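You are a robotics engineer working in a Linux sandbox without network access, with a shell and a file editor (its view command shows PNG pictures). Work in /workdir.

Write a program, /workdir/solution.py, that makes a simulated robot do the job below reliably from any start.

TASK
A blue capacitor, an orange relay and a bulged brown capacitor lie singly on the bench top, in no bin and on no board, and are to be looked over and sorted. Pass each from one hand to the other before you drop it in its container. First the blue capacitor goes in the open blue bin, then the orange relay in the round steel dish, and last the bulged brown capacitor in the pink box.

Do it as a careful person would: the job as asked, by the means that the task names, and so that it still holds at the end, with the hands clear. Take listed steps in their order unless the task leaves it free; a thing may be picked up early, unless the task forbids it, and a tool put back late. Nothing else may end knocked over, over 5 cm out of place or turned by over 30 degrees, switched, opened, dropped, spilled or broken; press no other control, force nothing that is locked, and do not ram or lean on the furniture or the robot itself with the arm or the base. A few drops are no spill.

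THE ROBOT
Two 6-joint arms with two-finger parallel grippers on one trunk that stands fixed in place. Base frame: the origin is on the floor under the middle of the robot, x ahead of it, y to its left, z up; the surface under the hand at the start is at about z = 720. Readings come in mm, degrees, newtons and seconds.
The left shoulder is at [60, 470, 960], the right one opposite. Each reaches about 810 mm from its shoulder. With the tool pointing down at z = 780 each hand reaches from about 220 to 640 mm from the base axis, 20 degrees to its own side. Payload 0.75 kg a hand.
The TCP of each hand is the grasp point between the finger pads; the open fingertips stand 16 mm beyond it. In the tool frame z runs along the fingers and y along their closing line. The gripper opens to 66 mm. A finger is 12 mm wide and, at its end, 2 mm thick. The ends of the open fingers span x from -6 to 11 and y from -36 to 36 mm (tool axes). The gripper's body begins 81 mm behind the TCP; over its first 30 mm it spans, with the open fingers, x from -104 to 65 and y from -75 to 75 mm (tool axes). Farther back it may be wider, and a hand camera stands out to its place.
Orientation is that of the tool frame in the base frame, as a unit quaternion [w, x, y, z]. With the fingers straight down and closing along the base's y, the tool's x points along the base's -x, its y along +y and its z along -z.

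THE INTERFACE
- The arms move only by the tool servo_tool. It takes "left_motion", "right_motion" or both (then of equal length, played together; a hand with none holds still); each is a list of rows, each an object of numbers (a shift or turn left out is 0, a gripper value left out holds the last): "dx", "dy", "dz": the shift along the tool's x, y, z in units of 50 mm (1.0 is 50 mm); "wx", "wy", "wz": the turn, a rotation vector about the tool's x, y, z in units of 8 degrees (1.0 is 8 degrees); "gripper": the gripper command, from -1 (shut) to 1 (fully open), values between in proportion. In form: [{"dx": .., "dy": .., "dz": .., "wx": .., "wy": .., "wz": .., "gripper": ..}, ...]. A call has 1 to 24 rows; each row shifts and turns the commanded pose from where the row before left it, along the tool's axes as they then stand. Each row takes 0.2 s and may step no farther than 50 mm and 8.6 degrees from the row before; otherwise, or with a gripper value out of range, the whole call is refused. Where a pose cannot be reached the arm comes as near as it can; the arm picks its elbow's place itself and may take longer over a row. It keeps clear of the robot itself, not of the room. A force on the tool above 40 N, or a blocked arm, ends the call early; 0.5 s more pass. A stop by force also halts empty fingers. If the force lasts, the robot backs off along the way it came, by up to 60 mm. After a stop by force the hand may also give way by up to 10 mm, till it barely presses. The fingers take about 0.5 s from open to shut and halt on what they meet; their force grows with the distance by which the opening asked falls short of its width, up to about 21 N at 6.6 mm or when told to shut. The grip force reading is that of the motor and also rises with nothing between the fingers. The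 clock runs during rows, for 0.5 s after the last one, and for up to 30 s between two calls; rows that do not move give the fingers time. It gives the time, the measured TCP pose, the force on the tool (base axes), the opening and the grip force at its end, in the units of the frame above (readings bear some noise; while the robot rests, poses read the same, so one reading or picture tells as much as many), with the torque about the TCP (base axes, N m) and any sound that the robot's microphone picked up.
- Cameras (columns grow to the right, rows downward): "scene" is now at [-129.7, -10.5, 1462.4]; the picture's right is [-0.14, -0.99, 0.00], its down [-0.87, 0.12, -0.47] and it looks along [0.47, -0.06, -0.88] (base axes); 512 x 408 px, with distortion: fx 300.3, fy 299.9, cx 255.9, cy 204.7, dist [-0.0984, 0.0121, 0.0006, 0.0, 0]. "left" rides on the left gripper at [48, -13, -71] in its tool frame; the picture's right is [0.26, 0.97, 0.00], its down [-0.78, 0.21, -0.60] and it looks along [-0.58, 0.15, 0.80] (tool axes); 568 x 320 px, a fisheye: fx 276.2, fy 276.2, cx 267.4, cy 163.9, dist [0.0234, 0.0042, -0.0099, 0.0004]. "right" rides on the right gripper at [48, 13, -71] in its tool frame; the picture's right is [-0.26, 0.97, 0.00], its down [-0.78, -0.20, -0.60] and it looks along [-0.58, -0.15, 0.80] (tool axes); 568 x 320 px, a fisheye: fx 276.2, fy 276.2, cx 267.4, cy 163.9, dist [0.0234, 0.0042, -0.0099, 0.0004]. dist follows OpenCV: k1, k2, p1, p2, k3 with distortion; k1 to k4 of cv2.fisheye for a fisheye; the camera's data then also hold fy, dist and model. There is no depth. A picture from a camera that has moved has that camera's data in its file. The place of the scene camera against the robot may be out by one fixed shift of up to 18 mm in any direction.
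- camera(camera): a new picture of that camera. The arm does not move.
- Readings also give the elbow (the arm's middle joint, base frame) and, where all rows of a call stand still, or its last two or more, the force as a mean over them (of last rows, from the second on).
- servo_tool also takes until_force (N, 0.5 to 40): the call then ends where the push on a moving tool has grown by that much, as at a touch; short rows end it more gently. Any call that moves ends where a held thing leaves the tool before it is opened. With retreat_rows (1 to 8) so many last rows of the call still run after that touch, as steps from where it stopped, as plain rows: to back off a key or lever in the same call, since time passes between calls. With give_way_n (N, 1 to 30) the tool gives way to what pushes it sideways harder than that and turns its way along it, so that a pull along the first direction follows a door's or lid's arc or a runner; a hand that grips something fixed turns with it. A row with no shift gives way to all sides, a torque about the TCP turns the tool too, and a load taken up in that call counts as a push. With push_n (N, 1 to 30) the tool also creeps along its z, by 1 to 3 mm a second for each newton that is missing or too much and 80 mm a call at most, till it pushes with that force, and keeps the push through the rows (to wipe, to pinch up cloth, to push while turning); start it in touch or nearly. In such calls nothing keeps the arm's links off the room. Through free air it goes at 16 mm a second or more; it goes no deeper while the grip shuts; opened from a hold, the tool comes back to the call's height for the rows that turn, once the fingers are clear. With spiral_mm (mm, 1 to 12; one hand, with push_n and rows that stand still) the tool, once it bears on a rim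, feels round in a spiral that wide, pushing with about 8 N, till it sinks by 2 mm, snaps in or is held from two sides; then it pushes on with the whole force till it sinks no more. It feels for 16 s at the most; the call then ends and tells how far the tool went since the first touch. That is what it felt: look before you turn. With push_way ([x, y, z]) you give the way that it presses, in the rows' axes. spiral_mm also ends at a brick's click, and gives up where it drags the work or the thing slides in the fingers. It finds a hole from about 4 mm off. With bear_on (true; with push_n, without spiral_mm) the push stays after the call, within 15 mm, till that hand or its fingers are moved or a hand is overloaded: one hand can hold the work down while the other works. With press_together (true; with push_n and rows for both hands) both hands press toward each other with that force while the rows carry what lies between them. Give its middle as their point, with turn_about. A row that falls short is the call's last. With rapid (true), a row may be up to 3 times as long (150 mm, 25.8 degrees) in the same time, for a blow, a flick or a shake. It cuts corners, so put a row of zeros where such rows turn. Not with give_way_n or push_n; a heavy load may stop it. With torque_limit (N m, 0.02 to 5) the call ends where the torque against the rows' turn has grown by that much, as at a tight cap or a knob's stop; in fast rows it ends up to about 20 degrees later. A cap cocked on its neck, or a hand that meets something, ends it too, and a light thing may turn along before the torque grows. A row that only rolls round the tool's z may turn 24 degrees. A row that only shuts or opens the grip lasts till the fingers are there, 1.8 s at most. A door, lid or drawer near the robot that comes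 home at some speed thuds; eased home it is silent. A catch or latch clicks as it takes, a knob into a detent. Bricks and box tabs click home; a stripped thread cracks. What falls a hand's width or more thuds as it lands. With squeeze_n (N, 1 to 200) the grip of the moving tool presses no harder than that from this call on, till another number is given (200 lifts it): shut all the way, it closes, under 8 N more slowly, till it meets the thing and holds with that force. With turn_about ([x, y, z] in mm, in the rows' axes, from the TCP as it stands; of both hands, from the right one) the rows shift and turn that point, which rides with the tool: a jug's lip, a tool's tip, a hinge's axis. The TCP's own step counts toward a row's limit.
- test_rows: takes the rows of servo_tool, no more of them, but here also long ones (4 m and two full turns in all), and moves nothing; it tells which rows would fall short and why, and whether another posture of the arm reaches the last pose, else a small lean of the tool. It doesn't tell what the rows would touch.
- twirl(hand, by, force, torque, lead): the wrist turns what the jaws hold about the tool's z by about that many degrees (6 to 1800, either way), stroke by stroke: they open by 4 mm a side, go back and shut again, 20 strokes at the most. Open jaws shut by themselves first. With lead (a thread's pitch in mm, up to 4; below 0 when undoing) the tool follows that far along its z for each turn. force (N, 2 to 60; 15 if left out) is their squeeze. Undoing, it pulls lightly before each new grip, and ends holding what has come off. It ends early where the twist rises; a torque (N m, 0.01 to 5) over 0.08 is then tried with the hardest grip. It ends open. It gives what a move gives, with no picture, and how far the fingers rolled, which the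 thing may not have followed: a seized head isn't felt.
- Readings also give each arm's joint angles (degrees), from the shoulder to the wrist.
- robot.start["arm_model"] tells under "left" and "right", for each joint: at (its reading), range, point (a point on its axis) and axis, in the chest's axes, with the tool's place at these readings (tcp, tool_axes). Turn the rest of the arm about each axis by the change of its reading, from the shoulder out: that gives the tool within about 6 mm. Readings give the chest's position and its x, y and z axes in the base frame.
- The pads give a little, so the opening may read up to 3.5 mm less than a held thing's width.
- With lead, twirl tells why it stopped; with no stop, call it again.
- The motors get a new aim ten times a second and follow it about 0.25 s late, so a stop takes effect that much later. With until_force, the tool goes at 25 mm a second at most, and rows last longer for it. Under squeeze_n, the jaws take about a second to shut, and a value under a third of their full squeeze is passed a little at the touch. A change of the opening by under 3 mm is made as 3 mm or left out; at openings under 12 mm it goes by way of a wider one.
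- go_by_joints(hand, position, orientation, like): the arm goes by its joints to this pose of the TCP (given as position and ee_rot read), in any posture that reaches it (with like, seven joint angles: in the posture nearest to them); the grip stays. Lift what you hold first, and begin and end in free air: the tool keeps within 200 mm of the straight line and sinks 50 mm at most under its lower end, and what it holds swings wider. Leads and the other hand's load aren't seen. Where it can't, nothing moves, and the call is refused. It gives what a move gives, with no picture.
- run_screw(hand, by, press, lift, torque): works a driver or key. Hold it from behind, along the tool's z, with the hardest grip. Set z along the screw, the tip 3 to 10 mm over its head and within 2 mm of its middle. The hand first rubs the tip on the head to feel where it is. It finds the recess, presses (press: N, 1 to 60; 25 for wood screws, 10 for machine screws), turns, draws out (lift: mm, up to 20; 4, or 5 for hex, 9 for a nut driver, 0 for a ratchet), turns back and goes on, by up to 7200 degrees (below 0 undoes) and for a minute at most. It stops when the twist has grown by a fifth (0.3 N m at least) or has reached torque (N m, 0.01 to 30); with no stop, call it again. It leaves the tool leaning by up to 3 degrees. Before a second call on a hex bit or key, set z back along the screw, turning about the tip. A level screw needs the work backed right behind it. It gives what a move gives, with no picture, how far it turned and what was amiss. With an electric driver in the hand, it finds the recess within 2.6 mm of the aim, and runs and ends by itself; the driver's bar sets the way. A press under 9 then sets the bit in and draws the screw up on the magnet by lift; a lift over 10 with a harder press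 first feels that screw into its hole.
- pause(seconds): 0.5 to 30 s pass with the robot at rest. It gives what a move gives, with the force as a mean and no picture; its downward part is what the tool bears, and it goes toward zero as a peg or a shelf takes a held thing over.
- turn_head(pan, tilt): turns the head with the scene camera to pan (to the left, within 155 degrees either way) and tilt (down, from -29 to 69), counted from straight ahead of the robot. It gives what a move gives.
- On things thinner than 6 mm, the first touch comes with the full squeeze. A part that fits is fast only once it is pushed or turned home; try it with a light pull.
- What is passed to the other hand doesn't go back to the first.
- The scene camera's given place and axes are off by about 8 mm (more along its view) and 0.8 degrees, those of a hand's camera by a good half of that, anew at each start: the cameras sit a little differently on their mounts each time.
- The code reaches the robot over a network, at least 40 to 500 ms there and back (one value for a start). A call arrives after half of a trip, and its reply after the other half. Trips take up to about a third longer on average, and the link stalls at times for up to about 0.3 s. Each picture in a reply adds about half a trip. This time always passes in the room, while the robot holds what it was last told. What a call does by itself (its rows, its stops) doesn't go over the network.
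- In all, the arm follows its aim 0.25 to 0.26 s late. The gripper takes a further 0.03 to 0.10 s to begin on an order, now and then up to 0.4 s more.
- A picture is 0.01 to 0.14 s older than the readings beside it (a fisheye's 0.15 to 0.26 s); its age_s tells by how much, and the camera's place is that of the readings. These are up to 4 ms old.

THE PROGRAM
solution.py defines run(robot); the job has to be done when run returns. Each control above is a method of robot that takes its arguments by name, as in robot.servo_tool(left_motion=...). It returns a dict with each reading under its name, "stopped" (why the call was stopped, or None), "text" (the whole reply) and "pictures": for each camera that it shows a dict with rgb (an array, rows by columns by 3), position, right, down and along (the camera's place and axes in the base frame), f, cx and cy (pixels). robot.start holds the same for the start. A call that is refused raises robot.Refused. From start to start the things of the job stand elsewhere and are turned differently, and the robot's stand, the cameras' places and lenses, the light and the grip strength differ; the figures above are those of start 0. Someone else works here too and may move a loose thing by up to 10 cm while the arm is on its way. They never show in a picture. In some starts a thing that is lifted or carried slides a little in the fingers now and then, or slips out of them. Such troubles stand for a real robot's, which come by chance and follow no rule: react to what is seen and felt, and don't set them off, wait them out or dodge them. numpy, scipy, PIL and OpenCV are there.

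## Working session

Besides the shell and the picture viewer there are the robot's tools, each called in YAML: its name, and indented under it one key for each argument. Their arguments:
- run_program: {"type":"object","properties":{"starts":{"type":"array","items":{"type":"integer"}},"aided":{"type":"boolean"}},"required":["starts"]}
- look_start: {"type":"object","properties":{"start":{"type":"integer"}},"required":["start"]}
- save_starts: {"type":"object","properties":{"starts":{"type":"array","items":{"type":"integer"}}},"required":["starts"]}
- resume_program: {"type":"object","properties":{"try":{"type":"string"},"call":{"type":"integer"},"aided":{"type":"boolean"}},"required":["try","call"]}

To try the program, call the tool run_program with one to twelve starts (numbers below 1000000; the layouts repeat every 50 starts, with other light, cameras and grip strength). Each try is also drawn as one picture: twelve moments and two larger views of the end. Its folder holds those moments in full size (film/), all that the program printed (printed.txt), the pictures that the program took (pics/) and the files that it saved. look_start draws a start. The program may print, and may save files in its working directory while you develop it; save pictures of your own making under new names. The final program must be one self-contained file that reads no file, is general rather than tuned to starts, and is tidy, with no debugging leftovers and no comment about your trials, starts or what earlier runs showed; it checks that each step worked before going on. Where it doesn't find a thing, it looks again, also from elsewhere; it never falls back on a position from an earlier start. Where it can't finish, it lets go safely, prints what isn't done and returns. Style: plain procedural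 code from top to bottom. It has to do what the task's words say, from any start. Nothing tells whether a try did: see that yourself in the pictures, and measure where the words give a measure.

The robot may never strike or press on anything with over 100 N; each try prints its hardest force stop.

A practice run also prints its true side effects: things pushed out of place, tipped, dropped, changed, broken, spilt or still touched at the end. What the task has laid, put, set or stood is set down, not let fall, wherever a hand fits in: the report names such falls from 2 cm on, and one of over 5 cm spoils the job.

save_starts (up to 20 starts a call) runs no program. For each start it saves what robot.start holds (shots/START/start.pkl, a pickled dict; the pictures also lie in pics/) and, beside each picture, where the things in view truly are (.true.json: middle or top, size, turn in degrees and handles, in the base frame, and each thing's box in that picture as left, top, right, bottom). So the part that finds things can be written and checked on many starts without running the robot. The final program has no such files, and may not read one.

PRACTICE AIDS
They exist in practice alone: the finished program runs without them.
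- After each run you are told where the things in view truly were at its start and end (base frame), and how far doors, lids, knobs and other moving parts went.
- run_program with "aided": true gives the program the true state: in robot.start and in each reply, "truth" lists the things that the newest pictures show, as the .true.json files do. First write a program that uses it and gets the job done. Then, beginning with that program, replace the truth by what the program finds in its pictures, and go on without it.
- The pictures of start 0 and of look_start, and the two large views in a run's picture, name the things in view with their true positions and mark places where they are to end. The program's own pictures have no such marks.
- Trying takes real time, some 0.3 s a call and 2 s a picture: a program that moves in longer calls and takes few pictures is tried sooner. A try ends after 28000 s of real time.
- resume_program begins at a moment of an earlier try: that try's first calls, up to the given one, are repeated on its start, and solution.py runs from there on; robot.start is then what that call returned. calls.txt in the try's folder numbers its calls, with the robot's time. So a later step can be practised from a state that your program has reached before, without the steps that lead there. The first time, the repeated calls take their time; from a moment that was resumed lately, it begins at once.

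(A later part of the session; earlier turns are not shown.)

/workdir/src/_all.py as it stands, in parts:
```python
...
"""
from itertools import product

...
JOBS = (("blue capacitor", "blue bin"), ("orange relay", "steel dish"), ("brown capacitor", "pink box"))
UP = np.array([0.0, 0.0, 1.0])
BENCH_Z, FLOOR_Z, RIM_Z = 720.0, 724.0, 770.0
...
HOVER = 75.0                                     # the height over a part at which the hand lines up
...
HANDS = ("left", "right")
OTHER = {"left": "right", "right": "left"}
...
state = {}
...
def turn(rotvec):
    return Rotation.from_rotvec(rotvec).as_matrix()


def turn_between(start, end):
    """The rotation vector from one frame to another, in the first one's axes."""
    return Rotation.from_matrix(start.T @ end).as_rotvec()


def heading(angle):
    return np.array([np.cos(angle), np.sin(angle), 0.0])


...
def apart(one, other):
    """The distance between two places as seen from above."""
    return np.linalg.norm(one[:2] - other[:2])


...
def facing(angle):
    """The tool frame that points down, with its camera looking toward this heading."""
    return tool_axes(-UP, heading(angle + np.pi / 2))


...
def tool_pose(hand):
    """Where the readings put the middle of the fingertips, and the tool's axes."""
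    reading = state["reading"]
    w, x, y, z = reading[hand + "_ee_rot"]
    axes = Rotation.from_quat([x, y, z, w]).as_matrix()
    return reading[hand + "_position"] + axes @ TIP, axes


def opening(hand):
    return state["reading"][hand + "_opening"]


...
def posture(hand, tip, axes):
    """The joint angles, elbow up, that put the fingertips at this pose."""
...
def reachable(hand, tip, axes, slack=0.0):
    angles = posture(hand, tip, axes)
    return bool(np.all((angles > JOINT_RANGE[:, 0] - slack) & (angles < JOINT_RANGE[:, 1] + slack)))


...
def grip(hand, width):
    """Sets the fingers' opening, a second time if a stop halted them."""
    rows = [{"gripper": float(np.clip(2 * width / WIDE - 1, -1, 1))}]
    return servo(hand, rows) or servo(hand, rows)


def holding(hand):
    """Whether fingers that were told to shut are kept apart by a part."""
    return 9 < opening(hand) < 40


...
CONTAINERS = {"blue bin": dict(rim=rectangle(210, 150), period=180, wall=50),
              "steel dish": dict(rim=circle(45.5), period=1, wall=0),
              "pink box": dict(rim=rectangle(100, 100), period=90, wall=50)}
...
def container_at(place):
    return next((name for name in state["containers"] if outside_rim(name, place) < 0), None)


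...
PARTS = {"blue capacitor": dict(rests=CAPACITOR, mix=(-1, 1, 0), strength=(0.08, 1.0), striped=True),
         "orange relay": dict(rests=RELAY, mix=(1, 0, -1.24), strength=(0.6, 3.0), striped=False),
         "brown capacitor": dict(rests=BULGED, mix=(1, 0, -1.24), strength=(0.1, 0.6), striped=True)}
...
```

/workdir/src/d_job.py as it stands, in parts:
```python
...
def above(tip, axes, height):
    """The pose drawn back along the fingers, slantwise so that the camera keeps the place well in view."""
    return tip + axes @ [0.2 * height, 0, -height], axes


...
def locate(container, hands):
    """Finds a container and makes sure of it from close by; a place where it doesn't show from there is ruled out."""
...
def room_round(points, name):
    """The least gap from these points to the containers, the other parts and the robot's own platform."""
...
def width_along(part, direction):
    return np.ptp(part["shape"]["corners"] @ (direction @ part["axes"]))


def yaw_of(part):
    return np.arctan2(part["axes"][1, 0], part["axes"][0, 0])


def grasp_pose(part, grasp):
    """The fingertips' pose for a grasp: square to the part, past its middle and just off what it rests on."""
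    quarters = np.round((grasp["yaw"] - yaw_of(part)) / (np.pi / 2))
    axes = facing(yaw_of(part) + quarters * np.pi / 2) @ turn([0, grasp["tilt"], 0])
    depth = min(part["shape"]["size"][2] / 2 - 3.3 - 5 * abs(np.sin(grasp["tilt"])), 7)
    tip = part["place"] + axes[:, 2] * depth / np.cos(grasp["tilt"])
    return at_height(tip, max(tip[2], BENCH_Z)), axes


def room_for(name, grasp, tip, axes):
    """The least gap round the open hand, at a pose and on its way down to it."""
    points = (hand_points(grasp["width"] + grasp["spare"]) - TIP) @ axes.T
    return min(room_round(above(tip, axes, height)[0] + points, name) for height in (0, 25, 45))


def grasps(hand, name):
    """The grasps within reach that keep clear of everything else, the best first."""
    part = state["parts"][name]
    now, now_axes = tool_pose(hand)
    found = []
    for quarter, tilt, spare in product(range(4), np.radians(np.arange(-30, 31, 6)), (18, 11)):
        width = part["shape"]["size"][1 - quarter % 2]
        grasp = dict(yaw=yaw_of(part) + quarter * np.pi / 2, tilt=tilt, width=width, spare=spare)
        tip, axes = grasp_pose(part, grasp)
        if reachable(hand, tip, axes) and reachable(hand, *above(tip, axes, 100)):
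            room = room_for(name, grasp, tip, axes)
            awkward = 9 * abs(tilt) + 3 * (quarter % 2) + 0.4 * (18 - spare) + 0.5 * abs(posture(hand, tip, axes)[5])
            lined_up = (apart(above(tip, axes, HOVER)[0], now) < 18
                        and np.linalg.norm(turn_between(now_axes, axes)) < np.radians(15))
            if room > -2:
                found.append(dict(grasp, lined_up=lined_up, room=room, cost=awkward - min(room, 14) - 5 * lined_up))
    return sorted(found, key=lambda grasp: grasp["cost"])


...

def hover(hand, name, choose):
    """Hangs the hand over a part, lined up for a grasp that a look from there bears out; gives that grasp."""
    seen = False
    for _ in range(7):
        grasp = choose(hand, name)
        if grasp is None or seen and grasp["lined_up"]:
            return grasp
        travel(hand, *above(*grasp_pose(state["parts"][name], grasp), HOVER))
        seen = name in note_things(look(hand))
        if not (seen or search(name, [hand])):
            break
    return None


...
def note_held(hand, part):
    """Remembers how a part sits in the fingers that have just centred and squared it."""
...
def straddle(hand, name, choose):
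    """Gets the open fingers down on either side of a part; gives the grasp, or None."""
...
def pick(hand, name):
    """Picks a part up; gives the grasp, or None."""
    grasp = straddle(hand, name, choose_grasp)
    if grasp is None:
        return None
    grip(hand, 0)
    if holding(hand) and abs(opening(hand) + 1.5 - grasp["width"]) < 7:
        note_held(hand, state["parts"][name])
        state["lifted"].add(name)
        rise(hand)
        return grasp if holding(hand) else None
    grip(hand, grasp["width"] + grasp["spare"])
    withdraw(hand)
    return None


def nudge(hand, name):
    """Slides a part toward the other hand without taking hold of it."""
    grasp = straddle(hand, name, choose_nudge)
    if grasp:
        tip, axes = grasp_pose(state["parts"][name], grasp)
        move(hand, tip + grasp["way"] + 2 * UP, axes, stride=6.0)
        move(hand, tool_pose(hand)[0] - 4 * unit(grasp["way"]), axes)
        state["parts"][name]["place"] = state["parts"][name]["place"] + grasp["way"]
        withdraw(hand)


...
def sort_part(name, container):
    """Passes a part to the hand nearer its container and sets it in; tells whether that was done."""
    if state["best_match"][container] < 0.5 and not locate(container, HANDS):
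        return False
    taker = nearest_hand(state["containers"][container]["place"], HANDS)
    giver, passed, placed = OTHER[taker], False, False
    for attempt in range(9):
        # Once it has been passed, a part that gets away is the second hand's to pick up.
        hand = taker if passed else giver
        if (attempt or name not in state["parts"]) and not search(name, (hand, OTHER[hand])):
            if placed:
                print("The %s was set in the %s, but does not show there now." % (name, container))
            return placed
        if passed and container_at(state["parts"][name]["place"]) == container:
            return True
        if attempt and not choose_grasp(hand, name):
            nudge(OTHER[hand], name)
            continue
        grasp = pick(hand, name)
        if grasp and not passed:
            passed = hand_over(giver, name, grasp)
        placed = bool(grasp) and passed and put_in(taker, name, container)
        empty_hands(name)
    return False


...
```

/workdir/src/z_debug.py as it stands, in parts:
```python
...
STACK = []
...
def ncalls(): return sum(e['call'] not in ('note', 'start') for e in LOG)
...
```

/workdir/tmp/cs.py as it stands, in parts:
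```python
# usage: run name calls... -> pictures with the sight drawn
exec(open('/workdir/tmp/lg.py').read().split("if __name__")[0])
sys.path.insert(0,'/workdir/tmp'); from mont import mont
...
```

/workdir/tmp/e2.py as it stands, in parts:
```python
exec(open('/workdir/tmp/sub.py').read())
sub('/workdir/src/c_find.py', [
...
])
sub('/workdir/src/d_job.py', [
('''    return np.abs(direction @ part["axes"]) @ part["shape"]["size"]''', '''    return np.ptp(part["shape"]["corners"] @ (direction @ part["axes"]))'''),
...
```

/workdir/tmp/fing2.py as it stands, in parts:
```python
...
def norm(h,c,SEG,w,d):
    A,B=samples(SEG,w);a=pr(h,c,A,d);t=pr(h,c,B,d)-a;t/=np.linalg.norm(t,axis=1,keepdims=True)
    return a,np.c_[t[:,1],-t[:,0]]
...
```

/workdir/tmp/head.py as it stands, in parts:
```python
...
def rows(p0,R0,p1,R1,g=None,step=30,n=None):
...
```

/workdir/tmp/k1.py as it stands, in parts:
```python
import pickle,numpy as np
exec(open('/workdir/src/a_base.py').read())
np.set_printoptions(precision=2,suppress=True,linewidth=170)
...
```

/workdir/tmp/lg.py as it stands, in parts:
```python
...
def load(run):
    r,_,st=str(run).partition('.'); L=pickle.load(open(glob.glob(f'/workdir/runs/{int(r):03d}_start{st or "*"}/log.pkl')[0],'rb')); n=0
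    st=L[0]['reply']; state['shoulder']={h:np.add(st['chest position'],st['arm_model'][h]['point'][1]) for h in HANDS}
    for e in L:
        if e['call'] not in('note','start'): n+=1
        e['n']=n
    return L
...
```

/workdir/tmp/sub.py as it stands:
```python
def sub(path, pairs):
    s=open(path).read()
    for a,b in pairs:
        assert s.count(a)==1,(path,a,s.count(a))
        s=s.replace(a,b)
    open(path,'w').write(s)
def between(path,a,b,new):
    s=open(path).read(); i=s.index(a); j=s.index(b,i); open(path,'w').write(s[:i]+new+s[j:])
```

View /workdir/tmp/b.png

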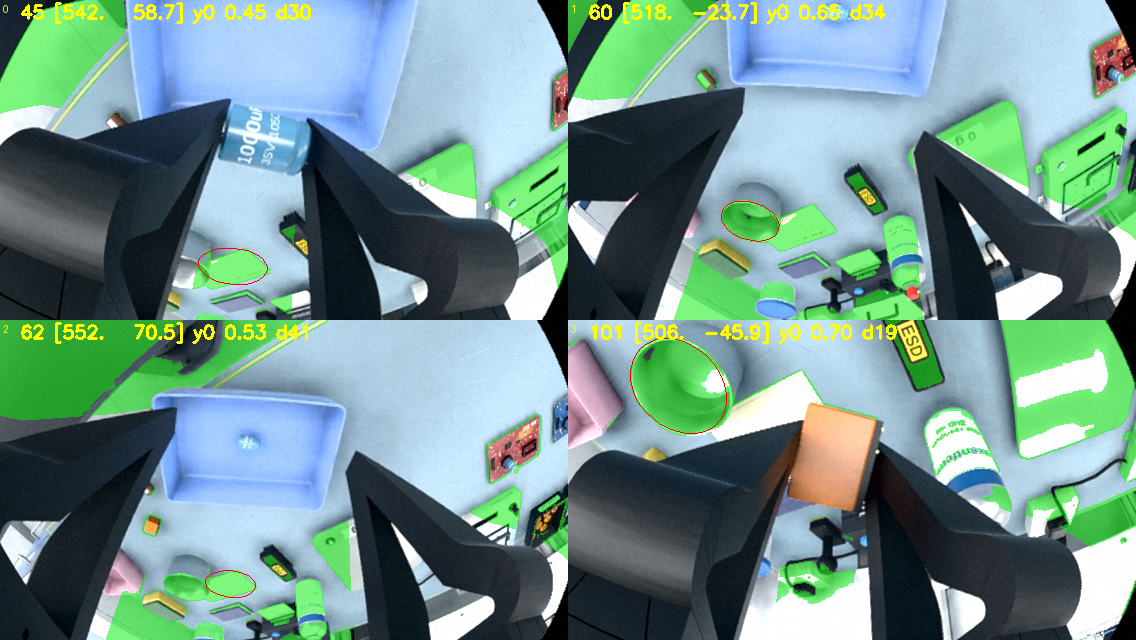

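```bash
cd /workdir; cat > tmp/e3.py <<'EOF'
exec(open('/workdir/tmp/sub.py').read())
sub('/workdir/src/d_job.py', [
('''    if state["best_match"][container] < 0.5 and not locate(container, HANDS):
''', '''    if not locate(container, HANDS):
'''),
])
EOF
python tmp/e3.py
cat > src/y_drop.py <<'EOF'


# ---- practice only: lets the part go once per part, to try the recovery
_servo = servo
DROPS = {}
def servo(hand, rows):
    ok = _servo(hand, rows)
    held = state.get('held')
    if held and held['hand'] == hand and 'gripper' not in rows[0] and holding(hand):
        name = STATE_NAME[0]
        if name not in DROPS:
            rng = np.random.default_rng(int(state['robot'].start['left_position'][0] * 10) + len(DROPS))
            DROPS[name] = rng.choice(['pick', 'hand_over', 'locate', 'put_in'])
        where = DROPS[name]
        if where and where in STACK and (where != 'put_in' or 'locate' not in STACK):
            DROPS[name] = None
            print('DROP', name[:6], where, ncalls(), tool_pose(hand)[0])
            _servo(hand, [{'gripper': 1.0}]); _servo(hand, [{'gripper': -1.0}])
    return ok
STATE_NAME = [None]
_sort = sort_part
def sort_part(name, container):
    STATE_NAME[0] = name
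    return _sort(name, container)
EOF
cat > build.sh <<'EOF'
#!/bin/sh
cd /workdir
cat src/a_base.py src/b_camera.py src/c_find.py src/d_job.py > src/_all.py
if [ "$1" = debug ]; then cat src/_all.py src/z_debug.py $2 > solution.py; else cp src/_all.py solution.py; fi
python -m py_compile solution.py
EOF
./build.sh debug src/y_drop.py; tail -5 solution.py
```

```text
STATE_NAME = [None]
_sort = sort_part
def sort_part(name, container):
    STATE_NAME[0] = name
    return _sort(name, container)
```

run_program:
  starts: [57,60,61,62,63,64]

```text
start 57: the program ran to its end; ended at 231 s after 152 calls; force stops 0; side effects: none; picture: runs/023_start57/film.png
truly, at the start (base frame, mm): blue capacitor middle [326.0, -60.0, 729.0], turned -90.0 degrees; blue parts bin middle [330.0, 222.0, 745.0], turned 53.0 degrees; orange relay middle [370.0, -6.0, 727.0], turned -60.0 degrees; steel dish middle [498.0, -38.0, 745.0], turned -85.0 degrees; bulged brown capacitor middle [306.0, 50.0, 729.0], turned -90.0 degrees; pink antistatic box middle [411.0, -187.0, 745.0], turned -19.0 degrees; board brush middle [560.0, 130.0, 736.0], turned 0.0 degrees; flux remover spray button middle [670.0, 135.0, 862.0], slid to -0.0 (shut 0.0, open 3.0); parts scale tare button middle [554.0, 235.0, 739.0], slid to -0.0 (shut 0.0, open 2.0); sponge middle [580.0, -210.0, 736.0]; flux remover can middle [670.0, 135.0, 785.0], turned -90.0 degrees; job card middle [590.0, -30.0, 720.0], turned -93.0 degrees
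truly, at the end (base frame, mm): blue capacitor middle [346.0, 235.0, 733.0], turned 134.0 degrees; blue parts bin middle [330.0, 222.0, 745.0], turned 53.0 degrees; orange relay middle [497.0, -41.0, 731.0], turned -13.0 degrees; steel dish middle [504.0, -31.0, 745.0], turned -85.0 degrees; bulged brown capacitor middle [429.0, -199.0, 733.0], turned 34.0 degrees; pink antistatic box middle [411.0, -187.0, 745.0], turned -19.0 degrees; blue wiping cloth middle [482.0, -592.0, 801.0], its own corners [[359.0, -466.0, 801.0], [355.0, -705.0, 802.0], [596.0, -712.0, 801.0], [601.0, -473.0, 801.0]], 100% lying open; sponge middle [580.0, -210.0, 736.0]; top cabinet drawer middle [474.0, -590.0, 670.0], slid to 0.0 (shut 0.0, open 420.0); parts scale middle [640.0, 290.0, 729.0], turned -90.0 degrees; board brush middle [560.0, 130.0, 736.0], turned 0.0 degrees; red control board middle [575.0, 610.0, 727.0], turned -90.0 degrees; flux remover spray button middle [670.0, 135.0, 862.0], slid to -0.0 (shut 0.0, open 3.0)
truly, parts that move: flux remover spray button slides from 0 (shut) to 3 (open) mm: -0 at the start, -0 to -0 on the way, -0 at the end; parts scale tare button slides from 0 (shut) to 2 (open) mm: -0 at the start, -0 to -0 on the way, -0 at the end; green start button slides from 0 (shut) to 3 (open) mm: -0 at the start, -0 to -0 on the way, -0 at the end; top cabinet drawer slides from 0 (shut) to 420 (open) mm: 0 at the start, 0 to 0 on the way, 0 at the end; label printer switch turns from 0 (shut) to 60 (open) degrees: 0 at the start, 0 to 0 on the way, 0 at the end; print button slides from 0 (shut) to 3 (open) mm: -0 at the start, -0 to -0 on the way, -0 at the end
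DROP blue c locate 49 [333.8 220.  880.8]
F put_in ['left', 'blue c', 'blue b'] ['sort_part'] 56
The blue capacitor is in the blue bin.
DROP orange locate 96 [484.6 -39.1 870.9]
F put_in ['right', 'orange', 'steel '] ['sort_part'] 101
The orange relay is in the steel dish.
DROP brown  locate 141 [ 412.5 -174.3  878.3]
F put_in ['right', 'brown ', 'pink b'] ['sort_part'] 146
The brown capacitor is in the pink box.
calls 152 t 231.3

start 60: the program ran to its end; ended at 153 s after 77 calls; force stops 0; side effects: none; picture: runs/023_start60/film.png
truly, at the start (base frame, mm): blue capacitor middle [276.0, -110.0, 729.0], turned -90.0 degrees; blue parts bin middle [346.0, 170.0, 745.0], turned -102.0 degrees; orange relay middle [320.0, -56.0, 727.0], turned -60.0 degrees; steel dish middle [410.0, -56.0, 745.0], turned 91.0 degrees; bulged brown capacitor middle [256.0, 0.0, 729.0], turned -90.0 degrees; pink antistatic box middle [390.0, -217.0, 745.0], turned -134.0 degrees; board brush middle [510.0, 80.0, 736.0], turned 0.0 degrees; parts scale tare button middle [504.0, 185.0, 739.0], slid to -0.0 (shut 0.0, open 2.0); sponge middle [530.0, -260.0, 736.0]; flux remover spray button middle [620.0, 85.0, 862.0], slid to -0.0 (shut 0.0, open 3.0); job card middle [540.0, -80.0, 720.0], turned -93.0 degrees; flux remover can middle [620.0, 85.0, 785.0], turned -90.0 degrees; parts scale middle [590.0, 240.0, 729.0], turned -90.0 degrees; blue ink pad middle [640.0, -135.0, 726.0], turned -90.0 degrees; tub lid middle [700.0, -260.0, 776.0], turned -90.0 degrees; parts tub middle [700.0, -260.0, 749.0], turned -90.0 degrees
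truly, at the end (base frame, mm): blue capacitor middle [371.0, 31.0, 729.0], turned 28.0 degrees; blue parts bin middle [346.0, 170.0, 745.0], turned -102.0 degrees; orange relay middle [320.0, -56.0, 727.0], turned -60.0 degrees; steel dish middle [410.0, -56.0, 745.0], turned 91.0 degrees; bulged brown capacitor middle [256.0, 0.0, 729.0], turned -90.0 degrees; pink antistatic box middle [390.0, -217.0, 745.0], turned -134.0 degrees; sponge middle [530.0, -260.0, 736.0]; blue wiping cloth middle [432.0, -642.0, 801.0], its own corners [[309.0, -516.0, 801.0], [305.0, -755.0, 802.0], [546.0, -762.0, 801.0], [551.0, -523.0, 801.0]], 100% lying open; blue capacitor middle [537.0, 535.0, 742.0], turned -90.0 degrees; red control board middle [525.0, 560.0, 727.0], turned -90.0 degrees; parts scale middle [590.0, 240.0, 729.0], turned -90.0 degrees; green start button middle [647.0, 390.0, 752.0], slid to -0.0 (shut 0.0, open 3.0); top cabinet drawer middle [424.0, -640.0, 670.0], slid to 0.0 (shut 0.0, open 420.0); board brush middle [510.0, 80.0, 736.0], turned 0.0 degrees; red bottle cap middle [720.0, -470.0, 943.0], turned -90.0 degrees; board tester switch middle [647.0, 540.0, 757.0], turned to 0.0 degrees (shut 0.0, open 60.0)
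truly, parts that move: parts scale tare button slides from 0 (shut) to 2 (open) mm: -0 at the start, -0 to -0 on the way, -0 at the end; flux remover spray button slides from 0 (shut) to 3 (open) mm: -0 at the start, -0 to -0 on the way, -0 at the end; top cabinet drawer slides from 0 (shut) to 420 (open) mm: 0 at the start, 0 to 0 on the way, 0 at the end; board tester switch turns from 0 (shut) to 60 (open) degrees: 0 at the start, 0 to 0 on the way, 0 at the end; label printer switch turns from 0 (shut) to 60 (open) degrees: 0 at the start, 0 to 0 on the way, 0 at the end; green start button slides from 0 (shut) to 3 (open) mm: -0 at the start, -0 to -0 on the way, -0 at the end; print button slides from 0 (shut) to 3 (open) mm: -0 at the start, -0 to -0 on the way, -0 at the end
DROP blue c hand_over 36 [337.3  -1.4 893.7]
F hand_over ['right', 'blue c'] ['sort_part'] 38
F hover ['left', 'blue c'] ['nudge'] 49
F hover ['left', 'blue c'] ['nudge'] 53
F hover ['left', 'blue c'] ['nudge'] 57
F hover ['left', 'blue c'] ['nudge'] 61
F hover ['left', 'blue c'] ['nudge'] 65
F hover ['left', 'blue c'] ['nudge'] 69
F hover ['left', 'blue c'] ['nudge'] 73
Not done: the blue capacitor is not known to be in the blue bin.
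Not done: the orange relay is not known to be in the steel dish.
Not done: the brown capacitor is not known to be in the pink box.
calls 77 t 152.5

start 61: the program ran to its end; ended at 239 s after 163 calls; force stops 0; side effects: none; picture: runs/023_start61/film.png
truly, at the start (base frame, mm): blue capacitor middle [276.0, -60.0, 729.0], turned -90.0 degrees; blue parts bin middle [322.0, 250.0, 745.0], turned 162.0 degrees; orange relay middle [320.0, -6.0, 727.0], turned -60.0 degrees; steel dish middle [421.0, 45.0, 745.0], turned 177.0 degrees; bulged brown capacitor middle [256.0, 50.0, 729.0], turned -90.0 degrees; pink antistatic box middle [387.0, -166.0, 745.0], turned -35.0 degrees; sponge middle [530.0, -210.0, 736.0]; job card middle [540.0, -30.0, 720.0], turned -93.0 degrees; flux remover spray button middle [620.0, 135.0, 862.0], slid to -0.0 (shut 0.0, open 3.0); board brush middle [510.0, 130.0, 736.0], turned 0.0 degrees; parts scale tare button middle [504.0, 235.0, 739.0], slid to -0.0 (shut 0.0, open 2.0); blue ink pad middle [640.0, -85.0, 726.0], turned -90.0 degrees; flux remover can middle [620.0, 135.0, 785.0], turned -90.0 degrees; tub lid middle [700.0, -210.0, 776.0], turned -90.0 degrees; print button middle [700.0, 7.0, 784.0], slid to -0.0 (shut 0.0, open 3.0)
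truly, at the end (base frame, mm): blue capacitor middle [317.0, 255.0, 733.0], turned 136.0 degrees; blue parts bin middle [322.0, 250.0, 745.0], turned 162.0 degrees; orange relay middle [409.0, 53.0, 731.0], turned 141.0 degrees; steel dish middle [422.0, 44.0, 745.0], turned 177.0 degrees; bulged brown capacitor middle [365.0, -153.0, 738.0], turned -20.0 degrees; pink antistatic box middle [387.0, -166.0, 745.0], turned -35.0 degrees; blue wiping cloth middle [432.0, -592.0, 801.0], its own corners [[309.0, -466.0, 801.0], [305.0, -705.0, 802.0], [546.0, -712.0, 801.0], [551.0, -473.0, 801.0]], 100% lying open; sponge middle [530.0, -210.0, 736.0]; parts scale middle [590.0, 290.0, 729.0], turned -90.0 degrees; top cabinet drawer middle [424.0, -590.0, 670.0], slid to 0.0 (shut 0.0, open 420.0); board brush middle [510.0, 130.0, 736.0], turned 0.0 degrees; red control board middle [525.0, 610.0, 727.0], turned -90.0 degrees; flux remover spray button middle [620.0, 135.0, 862.0], slid to -0.0 (shut 0.0, open 3.0); red bottle cap middle [720.0, -420.0, 943.0], turned -90.0 degrees; flux remover can middle [620.0, 135.0, 785.0], turned -90.0 degrees; cleaner bottle middle [720.0, -420.0, 874.0], turned -90.0 degrees
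truly, parts that move: flux remover spray button slides from 0 (shut) to 3 (open) mm: -0 at the start, -0 to -0 on the way, -0 at the end; parts scale tare button slides from 0 (shut) to 2 (open) mm: -0 at the start, -0 to -0 on the way, -0 at the end; print button slides from 0 (shut) to 3 (open) mm: -0 at the start, -0 to -0 on the way, -0 at the end; green start button slides from 0 (shut) to 3 (open) mm: -0 at the start, -0 to -0 on the way, -0 at the end; top cabinet drawer slides from 0 (shut) to 420 (open) mm: 0 at the start, 0 to 0 on the way, 0 at the end; label printer switch turns from 0 (shut) to 60 (open) degrees: 0 at the start, 0 to 0 on the way, 0 at the end
DROP blue c pick 31 [273.6 -55.9 822. ]
F pick ['right', 'blue c'] ['sort_part'] 33
The blue capacitor is in the blue bin.
DROP orange locate 109 [420.8  40.6 874.4]
F put_in ['left', 'orange', 'steel '] ['sort_part'] 114
The orange relay is in the steel dish.
DROP brown  locate 152 [ 396.8 -154.3  877.4]
F put_in ['right', 'brown ', 'pink b'] ['sort_part'] 157
The brown capacitor is in the pink box.
calls 163 t 239.1

start 62: the program ran to its end; ended at 279 s after 140 calls; force stops 0; side effects: none; picture: runs/023_start62/film.png
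truly, at the start (base frame, mm): blue capacitor middle [276.0, -110.0, 729.0], turned -90.0 degrees; blue parts bin middle [309.0, 227.0, 745.0], turned 84.0 degrees; orange relay middle [320.0, -56.0, 727.0], turned -60.0 degrees; steel dish middle [414.0, -74.0, 745.0], turned 51.0 degrees; bulged brown capacitor middle [256.0, 0.0, 729.0], turned -90.0 degrees; pink antistatic box middle [323.0, -251.0, 745.0], turned 19.0 degrees; flux remover spray button middle [620.0, 85.0, 862.0], slid to -0.0 (shut 0.0, open 3.0); board brush middle [510.0, 80.0, 736.0], turned 0.0 degrees; parts scale tare button middle [504.0, 185.0, 739.0], slid to -0.0 (shut 0.0, open 2.0); flux remover can middle [620.0, 85.0, 785.0], turned -90.0 degrees; job card middle [540.0, -80.0, 720.0], turned -93.0 degrees; parts scale middle [590.0, 240.0, 729.0], turned -90.0 degrees; sponge middle [530.0, -260.0, 736.0]; label printer switch middle [700.0, 13.0, 789.0], turned to 0.0 degrees (shut 0.0, open 60.0); print button middle [700.0, -43.0, 784.0], slid to -0.0 (shut 0.0, open 3.0)
truly, at the end (base frame, mm): blue capacitor middle [298.0, 219.0, 733.0], turned 126.0 degrees; blue parts bin middle [309.0, 227.0, 745.0], turned 84.0 degrees; orange relay middle [233.0, -91.0, 727.0], turned -156.0 degrees; steel dish middle [414.0, -74.0, 745.0], turned 51.0 degrees; bulged brown capacitor middle [256.0, 0.0, 729.0], turned -90.0 degrees; pink antistatic box middle [323.0, -251.0, 745.0], turned 19.0 degrees; sponge middle [530.0, -260.0, 736.0]; blue wiping cloth middle [432.0, -642.0, 801.0], its own corners [[309.0, -516.0, 801.0], [305.0, -755.0, 802.0], [546.0, -762.0, 801.0], [551.0, -523.0, 801.0]], 100% lying open; parts scale tare button middle [504.0, 185.0, 739.0],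 slid to -0.0 (shut 0.0, open 2.0); red control board middle [525.0, 560.0, 727.0], turned -90.0 degrees; parts scale middle [590.0, 240.0, 729.0], turned -90.0 degrees; top cabinet drawer middle [424.0, -640.0, 670.0], slid to 0.0 (shut 0.0, open 420.0); board brush middle [510.0, 80.0, 736.0], turned 0.0 degrees; board tester switch middle [647.0, 540.0, 757.0], turned to 0.0 degrees (shut 0.0, open 60.0); red bottle cap middle [720.0, -470.0, 943.0], turned -90.0 degrees; flux remover spray button middle [620.0, 85.0, 862.0], slid to -0.0 (shut 0.0, open 3.0)
truly, parts that move: flux remover spray button slides from 0 (shut) to 3 (open) mm: -0 at the start, -0 to -0 on the way, -0 at the end; parts scale tare button slides from 0 (shut) to 2 (open) mm: -0 at the start, -0 to -0 on the way, -0 at the end; label printer switch turns from 0 (shut) to 60 (open) degrees: 0 at the start, 0 to 0 on the way, 0 at the end; print button slides from 0 (shut) to 3 (open) mm: -0 at the start, -0 to -0 on the way, -0 at the end; board tester switch turns from 0 (shut) to 60 (open) degrees: 0 at the start, 0 to 0 on the way, 0 at the end; top cabinet drawer slides from 0 (shut) to 420 (open) mm: 0 at the start, 0 to 0 on the way, 0 at the end; green start button slides from 0 (shut) to 3 (open) mm: -0 at the start, -0 to -0 on the way, -0 at the end
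DROP blue c hand_over 42 [335.4  18.5 892. ]
The blue capacitor is in the blue bin.
STOP 91 ['sort_part', 'pick', 'move'] (left hand): the held thing left the tool; th
F move ['left'] ['pick'] 91
F hover ['right', 'orange'] ['nudge'] 96
F hover ['left', 'orange'] ['pick'] 101
F hover ['left', 'orange'] ['pick'] 107
F hover ['left', 'orange'] ['pick'] 113
F hover ['left', 'orange'] ['pick'] 119
F hover ['left', 'orange'] ['pick'] 125
F hover ['left', 'orange'] ['pick'] 131
Not done: the orange relay is not known to be in the steel dish.
Not done: the brown capacitor is not known to be in the pink box.
calls 140 t 278.7

start 63: the program ran to its end; ended at 333 s after 196 calls; force stops 0; side effects: none; picture: runs/023_start63/film.png
truly, at the start (base frame, mm): blue capacitor middle [276.0, -160.0, 729.0], turned -90.0 degrees; blue parts bin middle [331.0, 114.0, 745.0], turned 174.0 degrees; orange relay middle [320.0, -106.0, 727.0], turned -60.0 degrees; steel dish middle [444.0, -81.0, 745.0], turned -97.0 degrees; bulged brown capacitor middle [256.0, -50.0, 729.0], turned -90.0 degrees; pink antistatic box middle [356.0, -249.0, 745.0], turned -170.0 degrees; sponge middle [530.0, -310.0, 736.0]; flux remover spray button middle [620.0, 35.0, 862.0], slid to -0.0 (shut 0.0, open 3.0); board brush middle [510.0, 30.0, 736.0], turned 0.0 degrees; parts scale tare button middle [504.0, 135.0, 739.0], slid to -0.0 (shut 0.0, open 2.0); job card middle [540.0, -130.0, 720.0], turned -93.0 degrees; flux remover can middle [620.0, 35.0, 785.0], turned -90.0 degrees; blue ink pad middle [640.0, -185.0, 726.0], turned -90.0 degrees
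truly, at the end (base frame, mm): blue capacitor middle [326.0, 111.0, 733.0], turned 127.0 degrees; blue parts bin middle [331.0, 114.0, 745.0], turned 174.0 degrees; orange relay middle [449.0, -84.0, 731.0], turned 137.0 degrees; steel dish middle [450.0, -84.0, 745.0], turned -98.0 degrees; bulged brown capacitor middle [350.0, -260.0, 733.0], turned 33.0 degrees; pink antistatic box middle [356.0, -250.0, 745.0], turned -170.0 degrees; sponge middle [530.0, -310.0, 736.0]; red control board middle [525.0, 510.0, 727.0], turned -90.0 degrees; blue wiping cloth middle [432.0, -692.0, 801.0], its own corners [[309.0, -566.0, 801.0], [305.0, -805.0, 802.0], [546.0, -812.0, 801.0], [551.0, -573.0, 801.0]], 100% lying open; parts scale middle [590.0, 190.0, 729.0], turned -90.0 degrees; job card middle [540.0, -130.0, 720.0], turned -93.0 degrees; board tester switch middle [647.0, 490.0, 757.0], turned to 0.0 degrees (shut 0.0, open 60.0); blue capacitor middle [537.0, 665.0, 742.0], turned -90.0 degrees; tub lid middle [700.0, -310.0, 776.0], turned -90.0 degrees; top cabinet drawer middle [424.0, -690.0, 670.0], slid to 0.0 (shut 0.0, open 420.0); red bottle cap middle [720.0, -520.0, 943.0], turned -90.0 degrees
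truly, parts that move: flux remover spray button slides from 0 (shut) to 3 (open) mm: -0 at the start, -0 to -0 on the way, -0 at the end; parts scale tare button slides from 0 (shut) to 2 (open) mm: -0 at the start, -0 to -0 on the way, -0 at the end; green start button slides from 0 (shut) to 3 (open) mm: -0 at the start, -0 to -0 on the way, -0 at the end; board tester switch turns from 0 (shut) to 60 (open) degrees: 0 at the start, 0 to 0 on the way, 0 at the end; label printer switch turns from 0 (shut) to 60 (open) degrees: 0 at the start, 0 to 0 on the way, 0 at the end; print button slides from 0 (shut) to 3 (open) mm: -0 at the start, -0 to -0 on the way, -0 at the end; top cabinet drawer slides from 0 (shut) to 420 (open) mm: 0 at the start, 0 to 0 on the way, 0 at the end
DROP blue c locate 48 [325.3 113.7 877.1]
F put_in ['left', 'blue c', 'blue b'] ['sort_part'] 53
The blue capacitor is in the blue bin.
DROP orange hand_over 76 [335.7 -18.7 897.2]
F hand_over ['left', 'orange'] ['sort_part'] 78
The orange relay is in the steel dish.
DROP brown  pick 143 [275.3 -40.  818.1]
F pick ['left', 'brown '] ['sort_part'] 145
F settle ['left'] ['descend'] 154
The brown capacitor is in the pink box.
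calls 196 t 333.0

start 64: the program ran to its end; ended at 347 s after 197 calls; force stops 0; side effects: none; picture: runs/023_start64/film.png
truly, at the start (base frame, mm): blue capacitor middle [326.0, -110.0, 729.0], turned -90.0 degrees; blue parts bin middle [379.0, 224.0, 745.0], turned -82.0 degrees; orange relay middle [370.0, -56.0, 727.0], turned -60.0 degrees; steel dish middle [489.0, -29.0, 745.0], turned 95.0 degrees; bulged brown capacitor middle [306.0, 0.0, 729.0], turned -90.0 degrees; pink antistatic box middle [417.0, -239.0, 745.0], turned 131.0 degrees; parts scale tare button middle [554.0, 185.0, 739.0], slid to -0.0 (shut 0.0, open 2.0); board brush middle [560.0, 80.0, 736.0], turned 0.0 degrees; flux remover spray button middle [670.0, 85.0, 862.0], slid to -0.0 (shut 0.0, open 3.0); job card middle [590.0, -80.0, 720.0], turned -93.0 degrees; sponge middle [580.0, -260.0, 736.0]; flux remover can middle [670.0, 85.0, 785.0], turned -90.0 degrees; parts scale middle [640.0, 240.0, 729.0], turned -90.0 degrees
truly, at the end (base frame, mm): blue capacitor middle [383.0, 218.0, 733.0], turned 141.0 degrees; blue parts bin middle [379.0, 224.0, 745.0], turned -82.0 degrees; orange relay middle [490.0, -11.0, 731.0], turned 81.0 degrees; steel dish middle [489.0, -29.0, 745.0], turned 95.0 degrees; bulged brown capacitor middle [417.0, -241.0, 733.0], turned 36.0 degrees; pink antistatic box middle [417.0, -239.0, 745.0], turned 131.0 degrees; blue wiping cloth middle [482.0, -642.0, 801.0], its own corners [[359.0, -516.0, 801.0], [355.0, -755.0, 802.0], [596.0, -762.0, 801.0], [601.0, -523.0, 801.0]], 100% lying open; sponge middle [580.0, -260.0, 736.0]; red control board middle [575.0, 560.0, 727.0], turned -90.0 degrees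; top cabinet drawer middle [474.0, -640.0, 670.0], slid to 0.0 (shut 0.0, open 420.0); parts scale middle [640.0, 240.0, 729.0], turned -90.0 degrees; board brush middle [560.0, 80.0, 736.0], turned 0.0 degrees
truly, parts that move: parts scale tare button slides from 0 (shut) to 2 (open) mm: -0 at the start, -0 to -0 on the way, -0 at the end; flux remover spray button slides from 0 (shut) to 3 (open) mm: -0 at the start, -0 to -0 on the way, -0 at the end; green start button slides from 0 (shut) to 3 (open) mm: -0 at the start, -0 to -0 on the way, -0 at the end; top cabinet drawer slides from 0 (shut) to 420 (open) mm: 0 at the start, 0 to 0 on the way, 0 at the end; print button slides from 0 (shut) to 3 (open) mm: -0 at the start, -0 to -0 on the way, -0 at the end; label printer switch turns from 0 (shut) to 60 (open) degrees: 0 at the start, 0 to 0 on the way, 0 at the end; label printer lid turns from 0 (shut) to 100 (open) degrees: -0 at the start, -0 to -0 on the way, -0 at the end
DROP blue c pick 33 [ 322.1 -106.1  823.2]
F pick ['right', 'blue c'] ['sort_part'] 35
The blue capacitor is in the blue bin.
DROP orange put_in 119 [482.5 -24.6 793. ]
F put_in ['right', 'orange', 'steel '] ['sort_part'] 122
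The orange relay is in the steel dish.
DROP brown  pick 146 [301.2  -7.2 818.3]
F pick ['left', 'brown '] ['sort_part'] 148
The brown capacitor is in the pink box.
calls 197 t 346.8
```

```bash
cd /workdir; python tmp/lg.py 23.62 76 108 "orange relay" | cut -c1-170; python tmp/lg.py 23.60 38 53 "blue capacitor" "steel dish" "blue bin"| cut -c1-150
```

```text
76 r 1 [ 298.5 -370.3  939.3] o65.9 [-4  0  0] ['pick', 'park'] 
      choose_grasp ['left', 'orange relay'] y300 t-18 w24+18 room16
77 l 13 [301.  -12.6 825.8] o65.9 [-8 16  2] ['pick', 'hover'] 
78 l 3 [307.  -24.4 791.7] o65.9 [-9 16  5] ['pick', 'hover'] 
79 look left ['hover']
      find_part ['orange relay'] [319.  -72.6 727.5] y-143 [24 29 15] s1.00 m1.2 L0.00
      choose_grasp ['left', 'orange relay'] y-53 t-12 w24+18 room15
80 l 4 [302.1 -13.1 818.8] o65.9 [ 10 -18  -7] ['pick', 'hover'] 
81 l 3 [302.4 -50.2 800.6] o65.9 [-9 22  2] ['pick', 'hover'] 
82 look left ['hover']
      find_part ['orange relay'] [310.9 -70.4 727.5] y36 [24 29 15] s0.94 m0.9 L0.00
      choose_grasp ['left', 'orange relay'] y306 t-6 w24+18 room19
      hover ['left', 'orange relay'] y306 t-6 w24+18 room19
83 l grip [302.4 -50.9 800.8] o42.1 [0 1 4] ['sort_part', 'pick'] 
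84 l 3 [302.  -57.4 772. ] o42.1 [-12  26   2] ['descend', 'settle'] 
85 look left ['descend']
      find_part ['orange relay'] [310.4 -67.4 727.5] y36 [24 29 15] s0.88 m0.8 L0.00
86 l 4 [307.5 -63.2 742.1] o42.1 [-12  23   5] ['descend', 'settle'] 
87 look left ['descend']
      find_part ['orange relay'] [311.6 -65.3 727.5] y35 [24 29 15] s0.93 m0.5 L0.00
88 l 3 [312.1 -67.7 724.6] o42.1 [-13  27   6] ['descend', 'lower'] 
89 l 3 [313.1 -67.  724.9] o41.8 [ 14 -27  -2] ['descend', 'lower'] 
      lower ['left'] True
      descend ['left', 'orange relay'] True
90 l grip [312.3 -66.2 725.1] o23.4 [ 6 -9 -1] ['sort_part', 'pick'] 
91 l 7 [303.2 -56.  818.2] o0.0 [-3  5  0] ['sort_part', 'pick'] stopped in row 7 (left hand): the held thing left the tool; the commanded pose is now the measured one
      move ['left'] False
      pick ['left', 'orange relay'] None
92 l grip [303.7 -56.3 818.1] o65.9 [ 3 -6  0] ['sort_part'] 
93 l 3 [303.2 -47.4 850.2] o65.9 [-14  29  -2] ['sort_part', 'search'] 
94 look left ['search']
      find_part ['orange relay'] [ 223.6 -123.   727.5] y-60 [24 29 15] s0.93 m0.7 L0.00
      search ['orange relay'] True
      choose_grasp ['left', 'orange relay'] None
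95 l 14 [300.1 369.7 935.4] o65.9 [13 -7 -1] ['nudge', 'park'] 
96 l 1 [299.8 370.5 935.4] o65.9 [ 4 -2 -2] ['nudge', 'park'] 
      choose_nudge ['right', 'orange relay'] None
      hover ['right', 'orange relay'] None
      nudge ['right', 'orange relay'] None
97 l 15 [214.4 -93.8 834.3] o65.9 [-7 29  0] ['sort_part', 'search'] 
98 look left ['search']
      find_part ['orange relay'] [ 220.1 -109.6  727.5] y-59 [24 29 15] s1.00 m0.6 L0.00
      search ['orange relay'] True
      choose_grasp ['left', 'orange relay'] y211 t-30 w24+18 room15
      choose_grasp ['left', 'orange relay'] y211 t-30 w24+18 room15
99 l 12 [282.6 -67.9 820.4] o65.9 [-19  26   2] ['pick', 'hover'] 
100 l 3 [263.3 -86.5 786.6] o65.9 [-2  4  5] ['pick', 'hover'] 
101 look left ['hover']
      find_part ['orange relay'] [ 220.9 -117.2  727.5] y-59 [24 29 15] s0.96 m0.8 L0.00
      choose_grasp ['left', 'orange relay'] None
      hover ['left', 'orange relay'] None
      pick ['left', 'orange relay'] None
102 l 5 [281.2 -74.3 817.3] o65.9 [ -2   2 -10] ['sort_part', 'search'] 
103 l 12 [214.4 -93.3 835.9] o65.9 [ 10 -36  -1] ['sort_part', 'search'] 
104 look left ['search']
      find_part ['orange relay'] [ 220.  -109.8  727.5] y-60 [24 29 15] s1.00 m0.7 L0.00
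      search ['orange relay'] True
      choose_grasp ['left', 'orange relay'] y210 t-24 w24+18 room8
      choose_grasp ['left', 'orange relay'] y210 t-24 w24+18 room8
105 l 11 [273.  -80.6 832.5] o65.9 [ 1 -2  4] ['pick', 'hover'] 
106 l 3 [258.6 -88.1 787.5] o65.9 [-4  8  4] ['pick', 'hover'] 
107 look left ['hover']
      find_part ['orange relay'] [ 221.7 -114.4  727.5] y-59 [24 29 15] s1.00 m0.9 L0.00
      choose_grasp ['left', 'orange relay'] None
      hover ['left', 'orange relay'] None
      pick ['left', 'orange relay'] None
108 l 5 [271.1 -78.9 819.2] o65.9 [ 1 -3 -8] ['sort_part', 'search'] 
38 r grip [337.2  -1.1 894.8] o0.0 [ 9  6 -9] ['sort_part', 'hand_over'] 
      hand_over ['right', 'blue capacitor'] False
39 r grip [337.1  -1.2 894.9] o65.9 [ 7  7 -8] ['sort_part'] 
40 l 22 [301.7 368.5 939.5] o65.9 [11 -4  2] ['search', 'park'] 
41 l 1 [301.6 368.7 939.3] o65.9 [ 8 -4  4] ['search', 'park'] 
42 r 15 [ 262.4 -126.8  839.7] o65.9 [ 9 13 -4] ['sort_part', 'search'] 
43 look right ['search']
      find_container ['steel dish'] [408.  -55.1] y0 0.62 d20
44 r 5 [ 247.  -152.9  941.8] o65.9 [ 1  0 -8] ['sort_part', 'search'] 
45 look right ['search']
      find_container ['blue bin'] [346. 162.] y75 0.43 d47
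      find_container ['steel dish'] [404. -50.] y0 0.73 d27
46 r 4 [280.3 -93.6 937. ] o65.9 [ -8 -15  -4] ['sort_part', 'search'] 
47 look right ['search']
      find_container ['blue bin'] [352. 192.] y75 0.44 d44
      find_container ['steel dish'] [402. -52.] y0 0.75 d24
      find_part ['blue capacitor'] [365.8  43.6 729. ] y109 [28 18 18] s0.91 m1.2 L0.00
      search ['blue capacitor'] True
      choose_grasp ['right', 'blue capacitor'] None
48 r 9 [ 298.  -368.3  937.4] o65.9 [11  6  0] ['nudge', 'park'] 
49 r 1 [ 298.2 -369.6  937.3] o65.9 [-3  1 -4] ['nudge', 'park'] 
      choose_nudge ['left', 'blue capacitor'] None
      hover ['left', 'blue capacitor'] None
      nudge ['left', 'blue capacitor'] None
50 r 13 [352.6  22.7 839. ] o65.9 [-14 -23  -2] ['sort_part', 'search'] 
51 look right ['search']
      find_container ['blue bin'] [348.  174.4] y75 0.32 d38
      find_container ['steel dish'] [402.  -51.6] y0 0.62 d14
      find_part ['blue capacitor'] [366.8  38.2 729. ] y111 [28 18 18] s0.91 m1.3 L0.00
      search ['blue capacitor'] True
      choose_grasp ['right', 'blue capacitor'] None
52 r 13 [ 298.6 -373.   936.8] o65.9 [11  7 -2] ['nudge', 'park'] 
53 r 1 [ 298.9 -370.3  938.1] o65.9 [-7 -5 -5] ['nudge', 'park'] 
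      choose_nudge ['left', 'blue capacitor'] None
      hover ['left', 'blue capacitor'] None
      nudge ['left', 'blue capacitor'] None
```

```bash
cd /workdir; cat > tmp/e4.py <<'EOF'
exec(open('/workdir/tmp/sub.py').read())
p='/workdir/src/d_job.py'
sub(p, [
('''    """The fingertips' pose for a grasp: square to the part, past its middle and just off what it rests on."""''',
 '''    """The fingertips' pose for a grasp: by a side of the part, past its middle and just off what it rests on."""'''),
('''    axes = facing(yaw_of(part) + quarters * np.pi / 2) @ turn([0, grasp["tilt"], 0])
''','''    axes = facing(yaw_of(part) + quarters * np.pi / 2 + grasp["skew"]) @ turn([0, grasp["tilt"], 0])
'''),
])
between(p, 'def grasps(hand, name):', 'def hover(hand, name, choose):', '''def grasps(hand, name, skews):
    """The grasps, so many degrees off square, that are within reach and keep clear of everything else."""
    part = state["parts"][name]
    now, now_axes = tool_pose(hand)
    for quarter, skew, tilt in product(range(4), np.radians(skews), np.radians(range(-36, 37, 6))):
        grasp = dict(yaw=yaw_of(part) + quarter * np.pi / 2, skew=skew, tilt=tilt)
        tip, axes = grasp_pose(part, grasp)
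        if not (reachable(hand, tip, axes) and reachable(hand, *above(tip, axes, 100))):
            continue
        lined_up = (apart(above(tip, axes, HOVER)[0], now) < 18
                    and np.linalg.norm(turn_between(now_axes, axes)) < np.radians(15))
        awkward = 9 * abs(tilt) + 20 * abs(skew) + 3 * (quarter % 2) + 0.5 * abs(posture(hand, tip, axes)[5])
        for spare in (18, 11):
            grasp = dict(grasp, width=width_along(part, axes[:, 1]), spare=spare, lined_up=lined_up)
            room = room_for(name, grasp, tip, axes)
            if room > -2:
                yield dict(grasp, cost=awkward + 0.4 * (18 - spare) - min(room, 14) - 5 * lined_up)


def choose_grasp(hand, name):
    return min(grasps(hand, name, (-20, -10, 0, 10, 20)), key=lambda grasp: grasp["cost"], default=None)


def ease(hand, name, place):
    """How well a hand could get at a part that lay here."""
    return min(room_round(place[None], name), 70) - max(0, apart(place, state["shoulder"][hand]) - 520)


def choose_nudge(hand, name, picker):
    """A grasp whose open fingers can slide the part along their closing line to where it is easier to pick."""
    part = state["parts"][name]
    nudges = []
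    for grasp in grasps(hand, name, (-30, -15, 0, 15, 30, 44)):
        tip, axes = grasp_pose(part, grasp)
        for way in np.outer((-60, -30, 30, 60), axes[:, 1]):
            gain = ease(picker, name, part["place"] + way) - ease(picker, name, part["place"])
            if gain > 8 and reachable(hand, tip + way, axes):
                nudges.append(dict(grasp, way=way, cost=grasp["cost"] - 0.4 * gain))
    for grasp in sorted(nudges, key=lambda grasp: grasp["cost"]):
        tip, axes = grasp_pose(part, grasp)
        if all(room_for(name, grasp, tip + share * grasp["way"], axes) > -2 for share in (1, 0.75, 0.5, 0.25)):
            return grasp
    return None


''')
EOF
cp src/_all.py tmp/all_before_skew.py; python tmp/e4.py; ./build.sh debug
cat > tmp/cover.py <<'EOF'
import sys,json,glob,pickle,time,re
exec(open(sys.argv[1]).read())
st=pickle.load(open(glob.glob('/workdir/runs/023_start62/log.pkl')[0],'rb'))[0]['reply']
state.update(reading=st,shoulder={h:np.add(st['chest position'],st['arm_model'][h]['point'][1]) for h in HANDS})
names={'blue parts bin':'blue bin','steel dish':'steel dish','pink antistatic box':'pink box','blue capacitor':'blue capacitor','orange relay':'orange relay','bulged brown capacitor':'brown capacitor'}
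lay=[]
for d in sorted(glob.glob('/workdir/shots/*')):
    T={}
    for f in glob.glob(d+'/**/*.true.json',recursive=True):
        j=json.load(open(f)); j=j if isinstance(j,list) else j.get('things',j.get('truth'))
        for t in j:
            if t['name'] in names and 'centre' in t and t['centre'][1]<400: T[names[t['name']]]=t
    if len(T)==6: lay.append(T)
rng=np.random.default_rng(1); N=int(sys.argv[2]); res=[]; t0=time.time(); new='skew' in open(sys.argv[1]).read()
while len(res)<N:
    T=lay[rng.integers(len(lay))]; k=rng.integers(3); name,cont=JOBS[k]
    state['containers']={n:dict(place=np.r_[T[n]['centre'][:2],RIM_Z],yaw=np.radians(T[n]['yaw']+(90 if n=='blue bin' and T[n]['size'][0]<T[n]['size'][1] else 0))) for n in CONTAINERS}
    state['parts']={n:dict(place=np.array(T[n]['centre'],float),shape=PARTS[n]['rests'][0],axes=np.eye(3)) for n,_ in JOBS[k:]}
    part=state['parts'][name]; part['place']=part['place']+rng.uniform(30,100)*heading(rng.uniform(0,7)); part['axes']=turn(rng.uniform(0,7)*UP)
    if part['place'][0]<200 or container_at(part['place']) or room_round(part['place'][None],name)<12: continue
    taker=min(HANDS,key=lambda h:apart(state['containers'][cont]['place'],state['shoulder'][h])); giver=OTHER[taker]
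    p0=part['place'].copy(); r0=room_round(p0[None],name); out='X'
    for n in range(4):
        if choose_grasp(giver,name): out=str(n); break
        g=(choose_nudge(taker,name,giver) or choose_nudge(giver,name,giver)) if new else choose_nudge(taker,name)
        if not g: out='X%d'%n; break
        part['place']=part['place']+g['way']
    res.append(out)
    if out[0]=='X' and len(sys.argv)>3: print(out,name[:6],giver[0],p0[:2].round(),'room %.0f'%r0,'d %.0f'%apart(p0,state['shoulder'][giver]),'yaw %.0f'%np.degrees(yaw_of(part)))
print(len(lay),{k:res.count(k) for k in sorted(set(res))},'%.2f s each'%((time.time()-t0)/N))
EOF
(python tmp/cover.py tmp/all_before_skew.py 200 &  python tmp/cover.py src/_all.py 200 v; wait)
```

```text
30 {'0': 182, '1': 9, 'X0': 9} 0.10 s each
30 {'0': 197, '1': 3} 0.34 s each
```

```bash
cd /workdir; cat > tmp/e5.py <<'EOF'
exec(open('/workdir/tmp/sub.py').read())
p='/workdir/src/d_job.py'
sub(p, [
("np.radians(range(-36, 37, 6))", "np.radians(range(-36, 31, 6))"),
('''    grip(hand, 0)
    if holding(hand) and abs(opening(hand) + 1.5 - grasp["width"]) < 7:
        note_held(hand, state["parts"][name])
''','''    part = state["parts"][name]
    width = part["shape"]["size"][np.abs(tool_pose(hand)[1][:, 1] @ part["axes"]).argmax()]
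    grip(hand, 0)
    if holding(hand) and abs(opening(hand) + 1.5 - width) < 7:
        note_held(hand, part)
'''),
('''def nudge(hand, name):
    """Slides a part toward the other hand without taking hold of it."""
    grasp = straddle(hand, name, choose_nudge)
''','''def nudge(picker, name):
    """Slides a part, without taking hold of it, toward where a hand can pick it up."""
    choose = partial(choose_nudge, picker=picker)
    hand = OTHER[picker] if choose(OTHER[picker], name) else picker
    grasp = straddle(hand, name, choose)
'''),
('''        if attempt and not choose_grasp(hand, name):
            nudge(OTHER[hand], name)
            continue
        grasp = pick(hand, name)
''','''        grasp = pick(hand, name)
        if attempt and not (grasp or choose_grasp(hand, name)):
            nudge(hand, name)
'''),
])
sub('/workdir/src/a_base.py', [("from itertools import product", "from functools import partial\nfrom itertools import product")])
sub('/workdir/tmp/lg.py', [("""+{r['spare']} room{r['room']:.0f}\"""", """+{r['spare']} sk{np.degrees(r.get('skew',0)):.0f} c{r['cost']:.0f} {r.get('way','')}\"""")])
EOF
python tmp/e5.py; ./build.sh debug; sed -i 's/part\[.place.\]\[0\]<200/part["place"][0]<192/; s/name)<12: continue/name)<9: continue/; s/rng.uniform(30,100)/rng.uniform(30,150)/' tmp/cover.py; python tmp/cover.py src/_all.py 500 v
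```

```text
X0 brown  l [223.  70.] room 29 d 432 yaw 26
X0 orange l [239.  22.] room 11 d 482 yaw 12
X0 brown  l [263.  51.] room 21 d 466 yaw 80
30 {'0': 464, '1': 28, '2': 5, 'X0': 3} 0.38 s each
```

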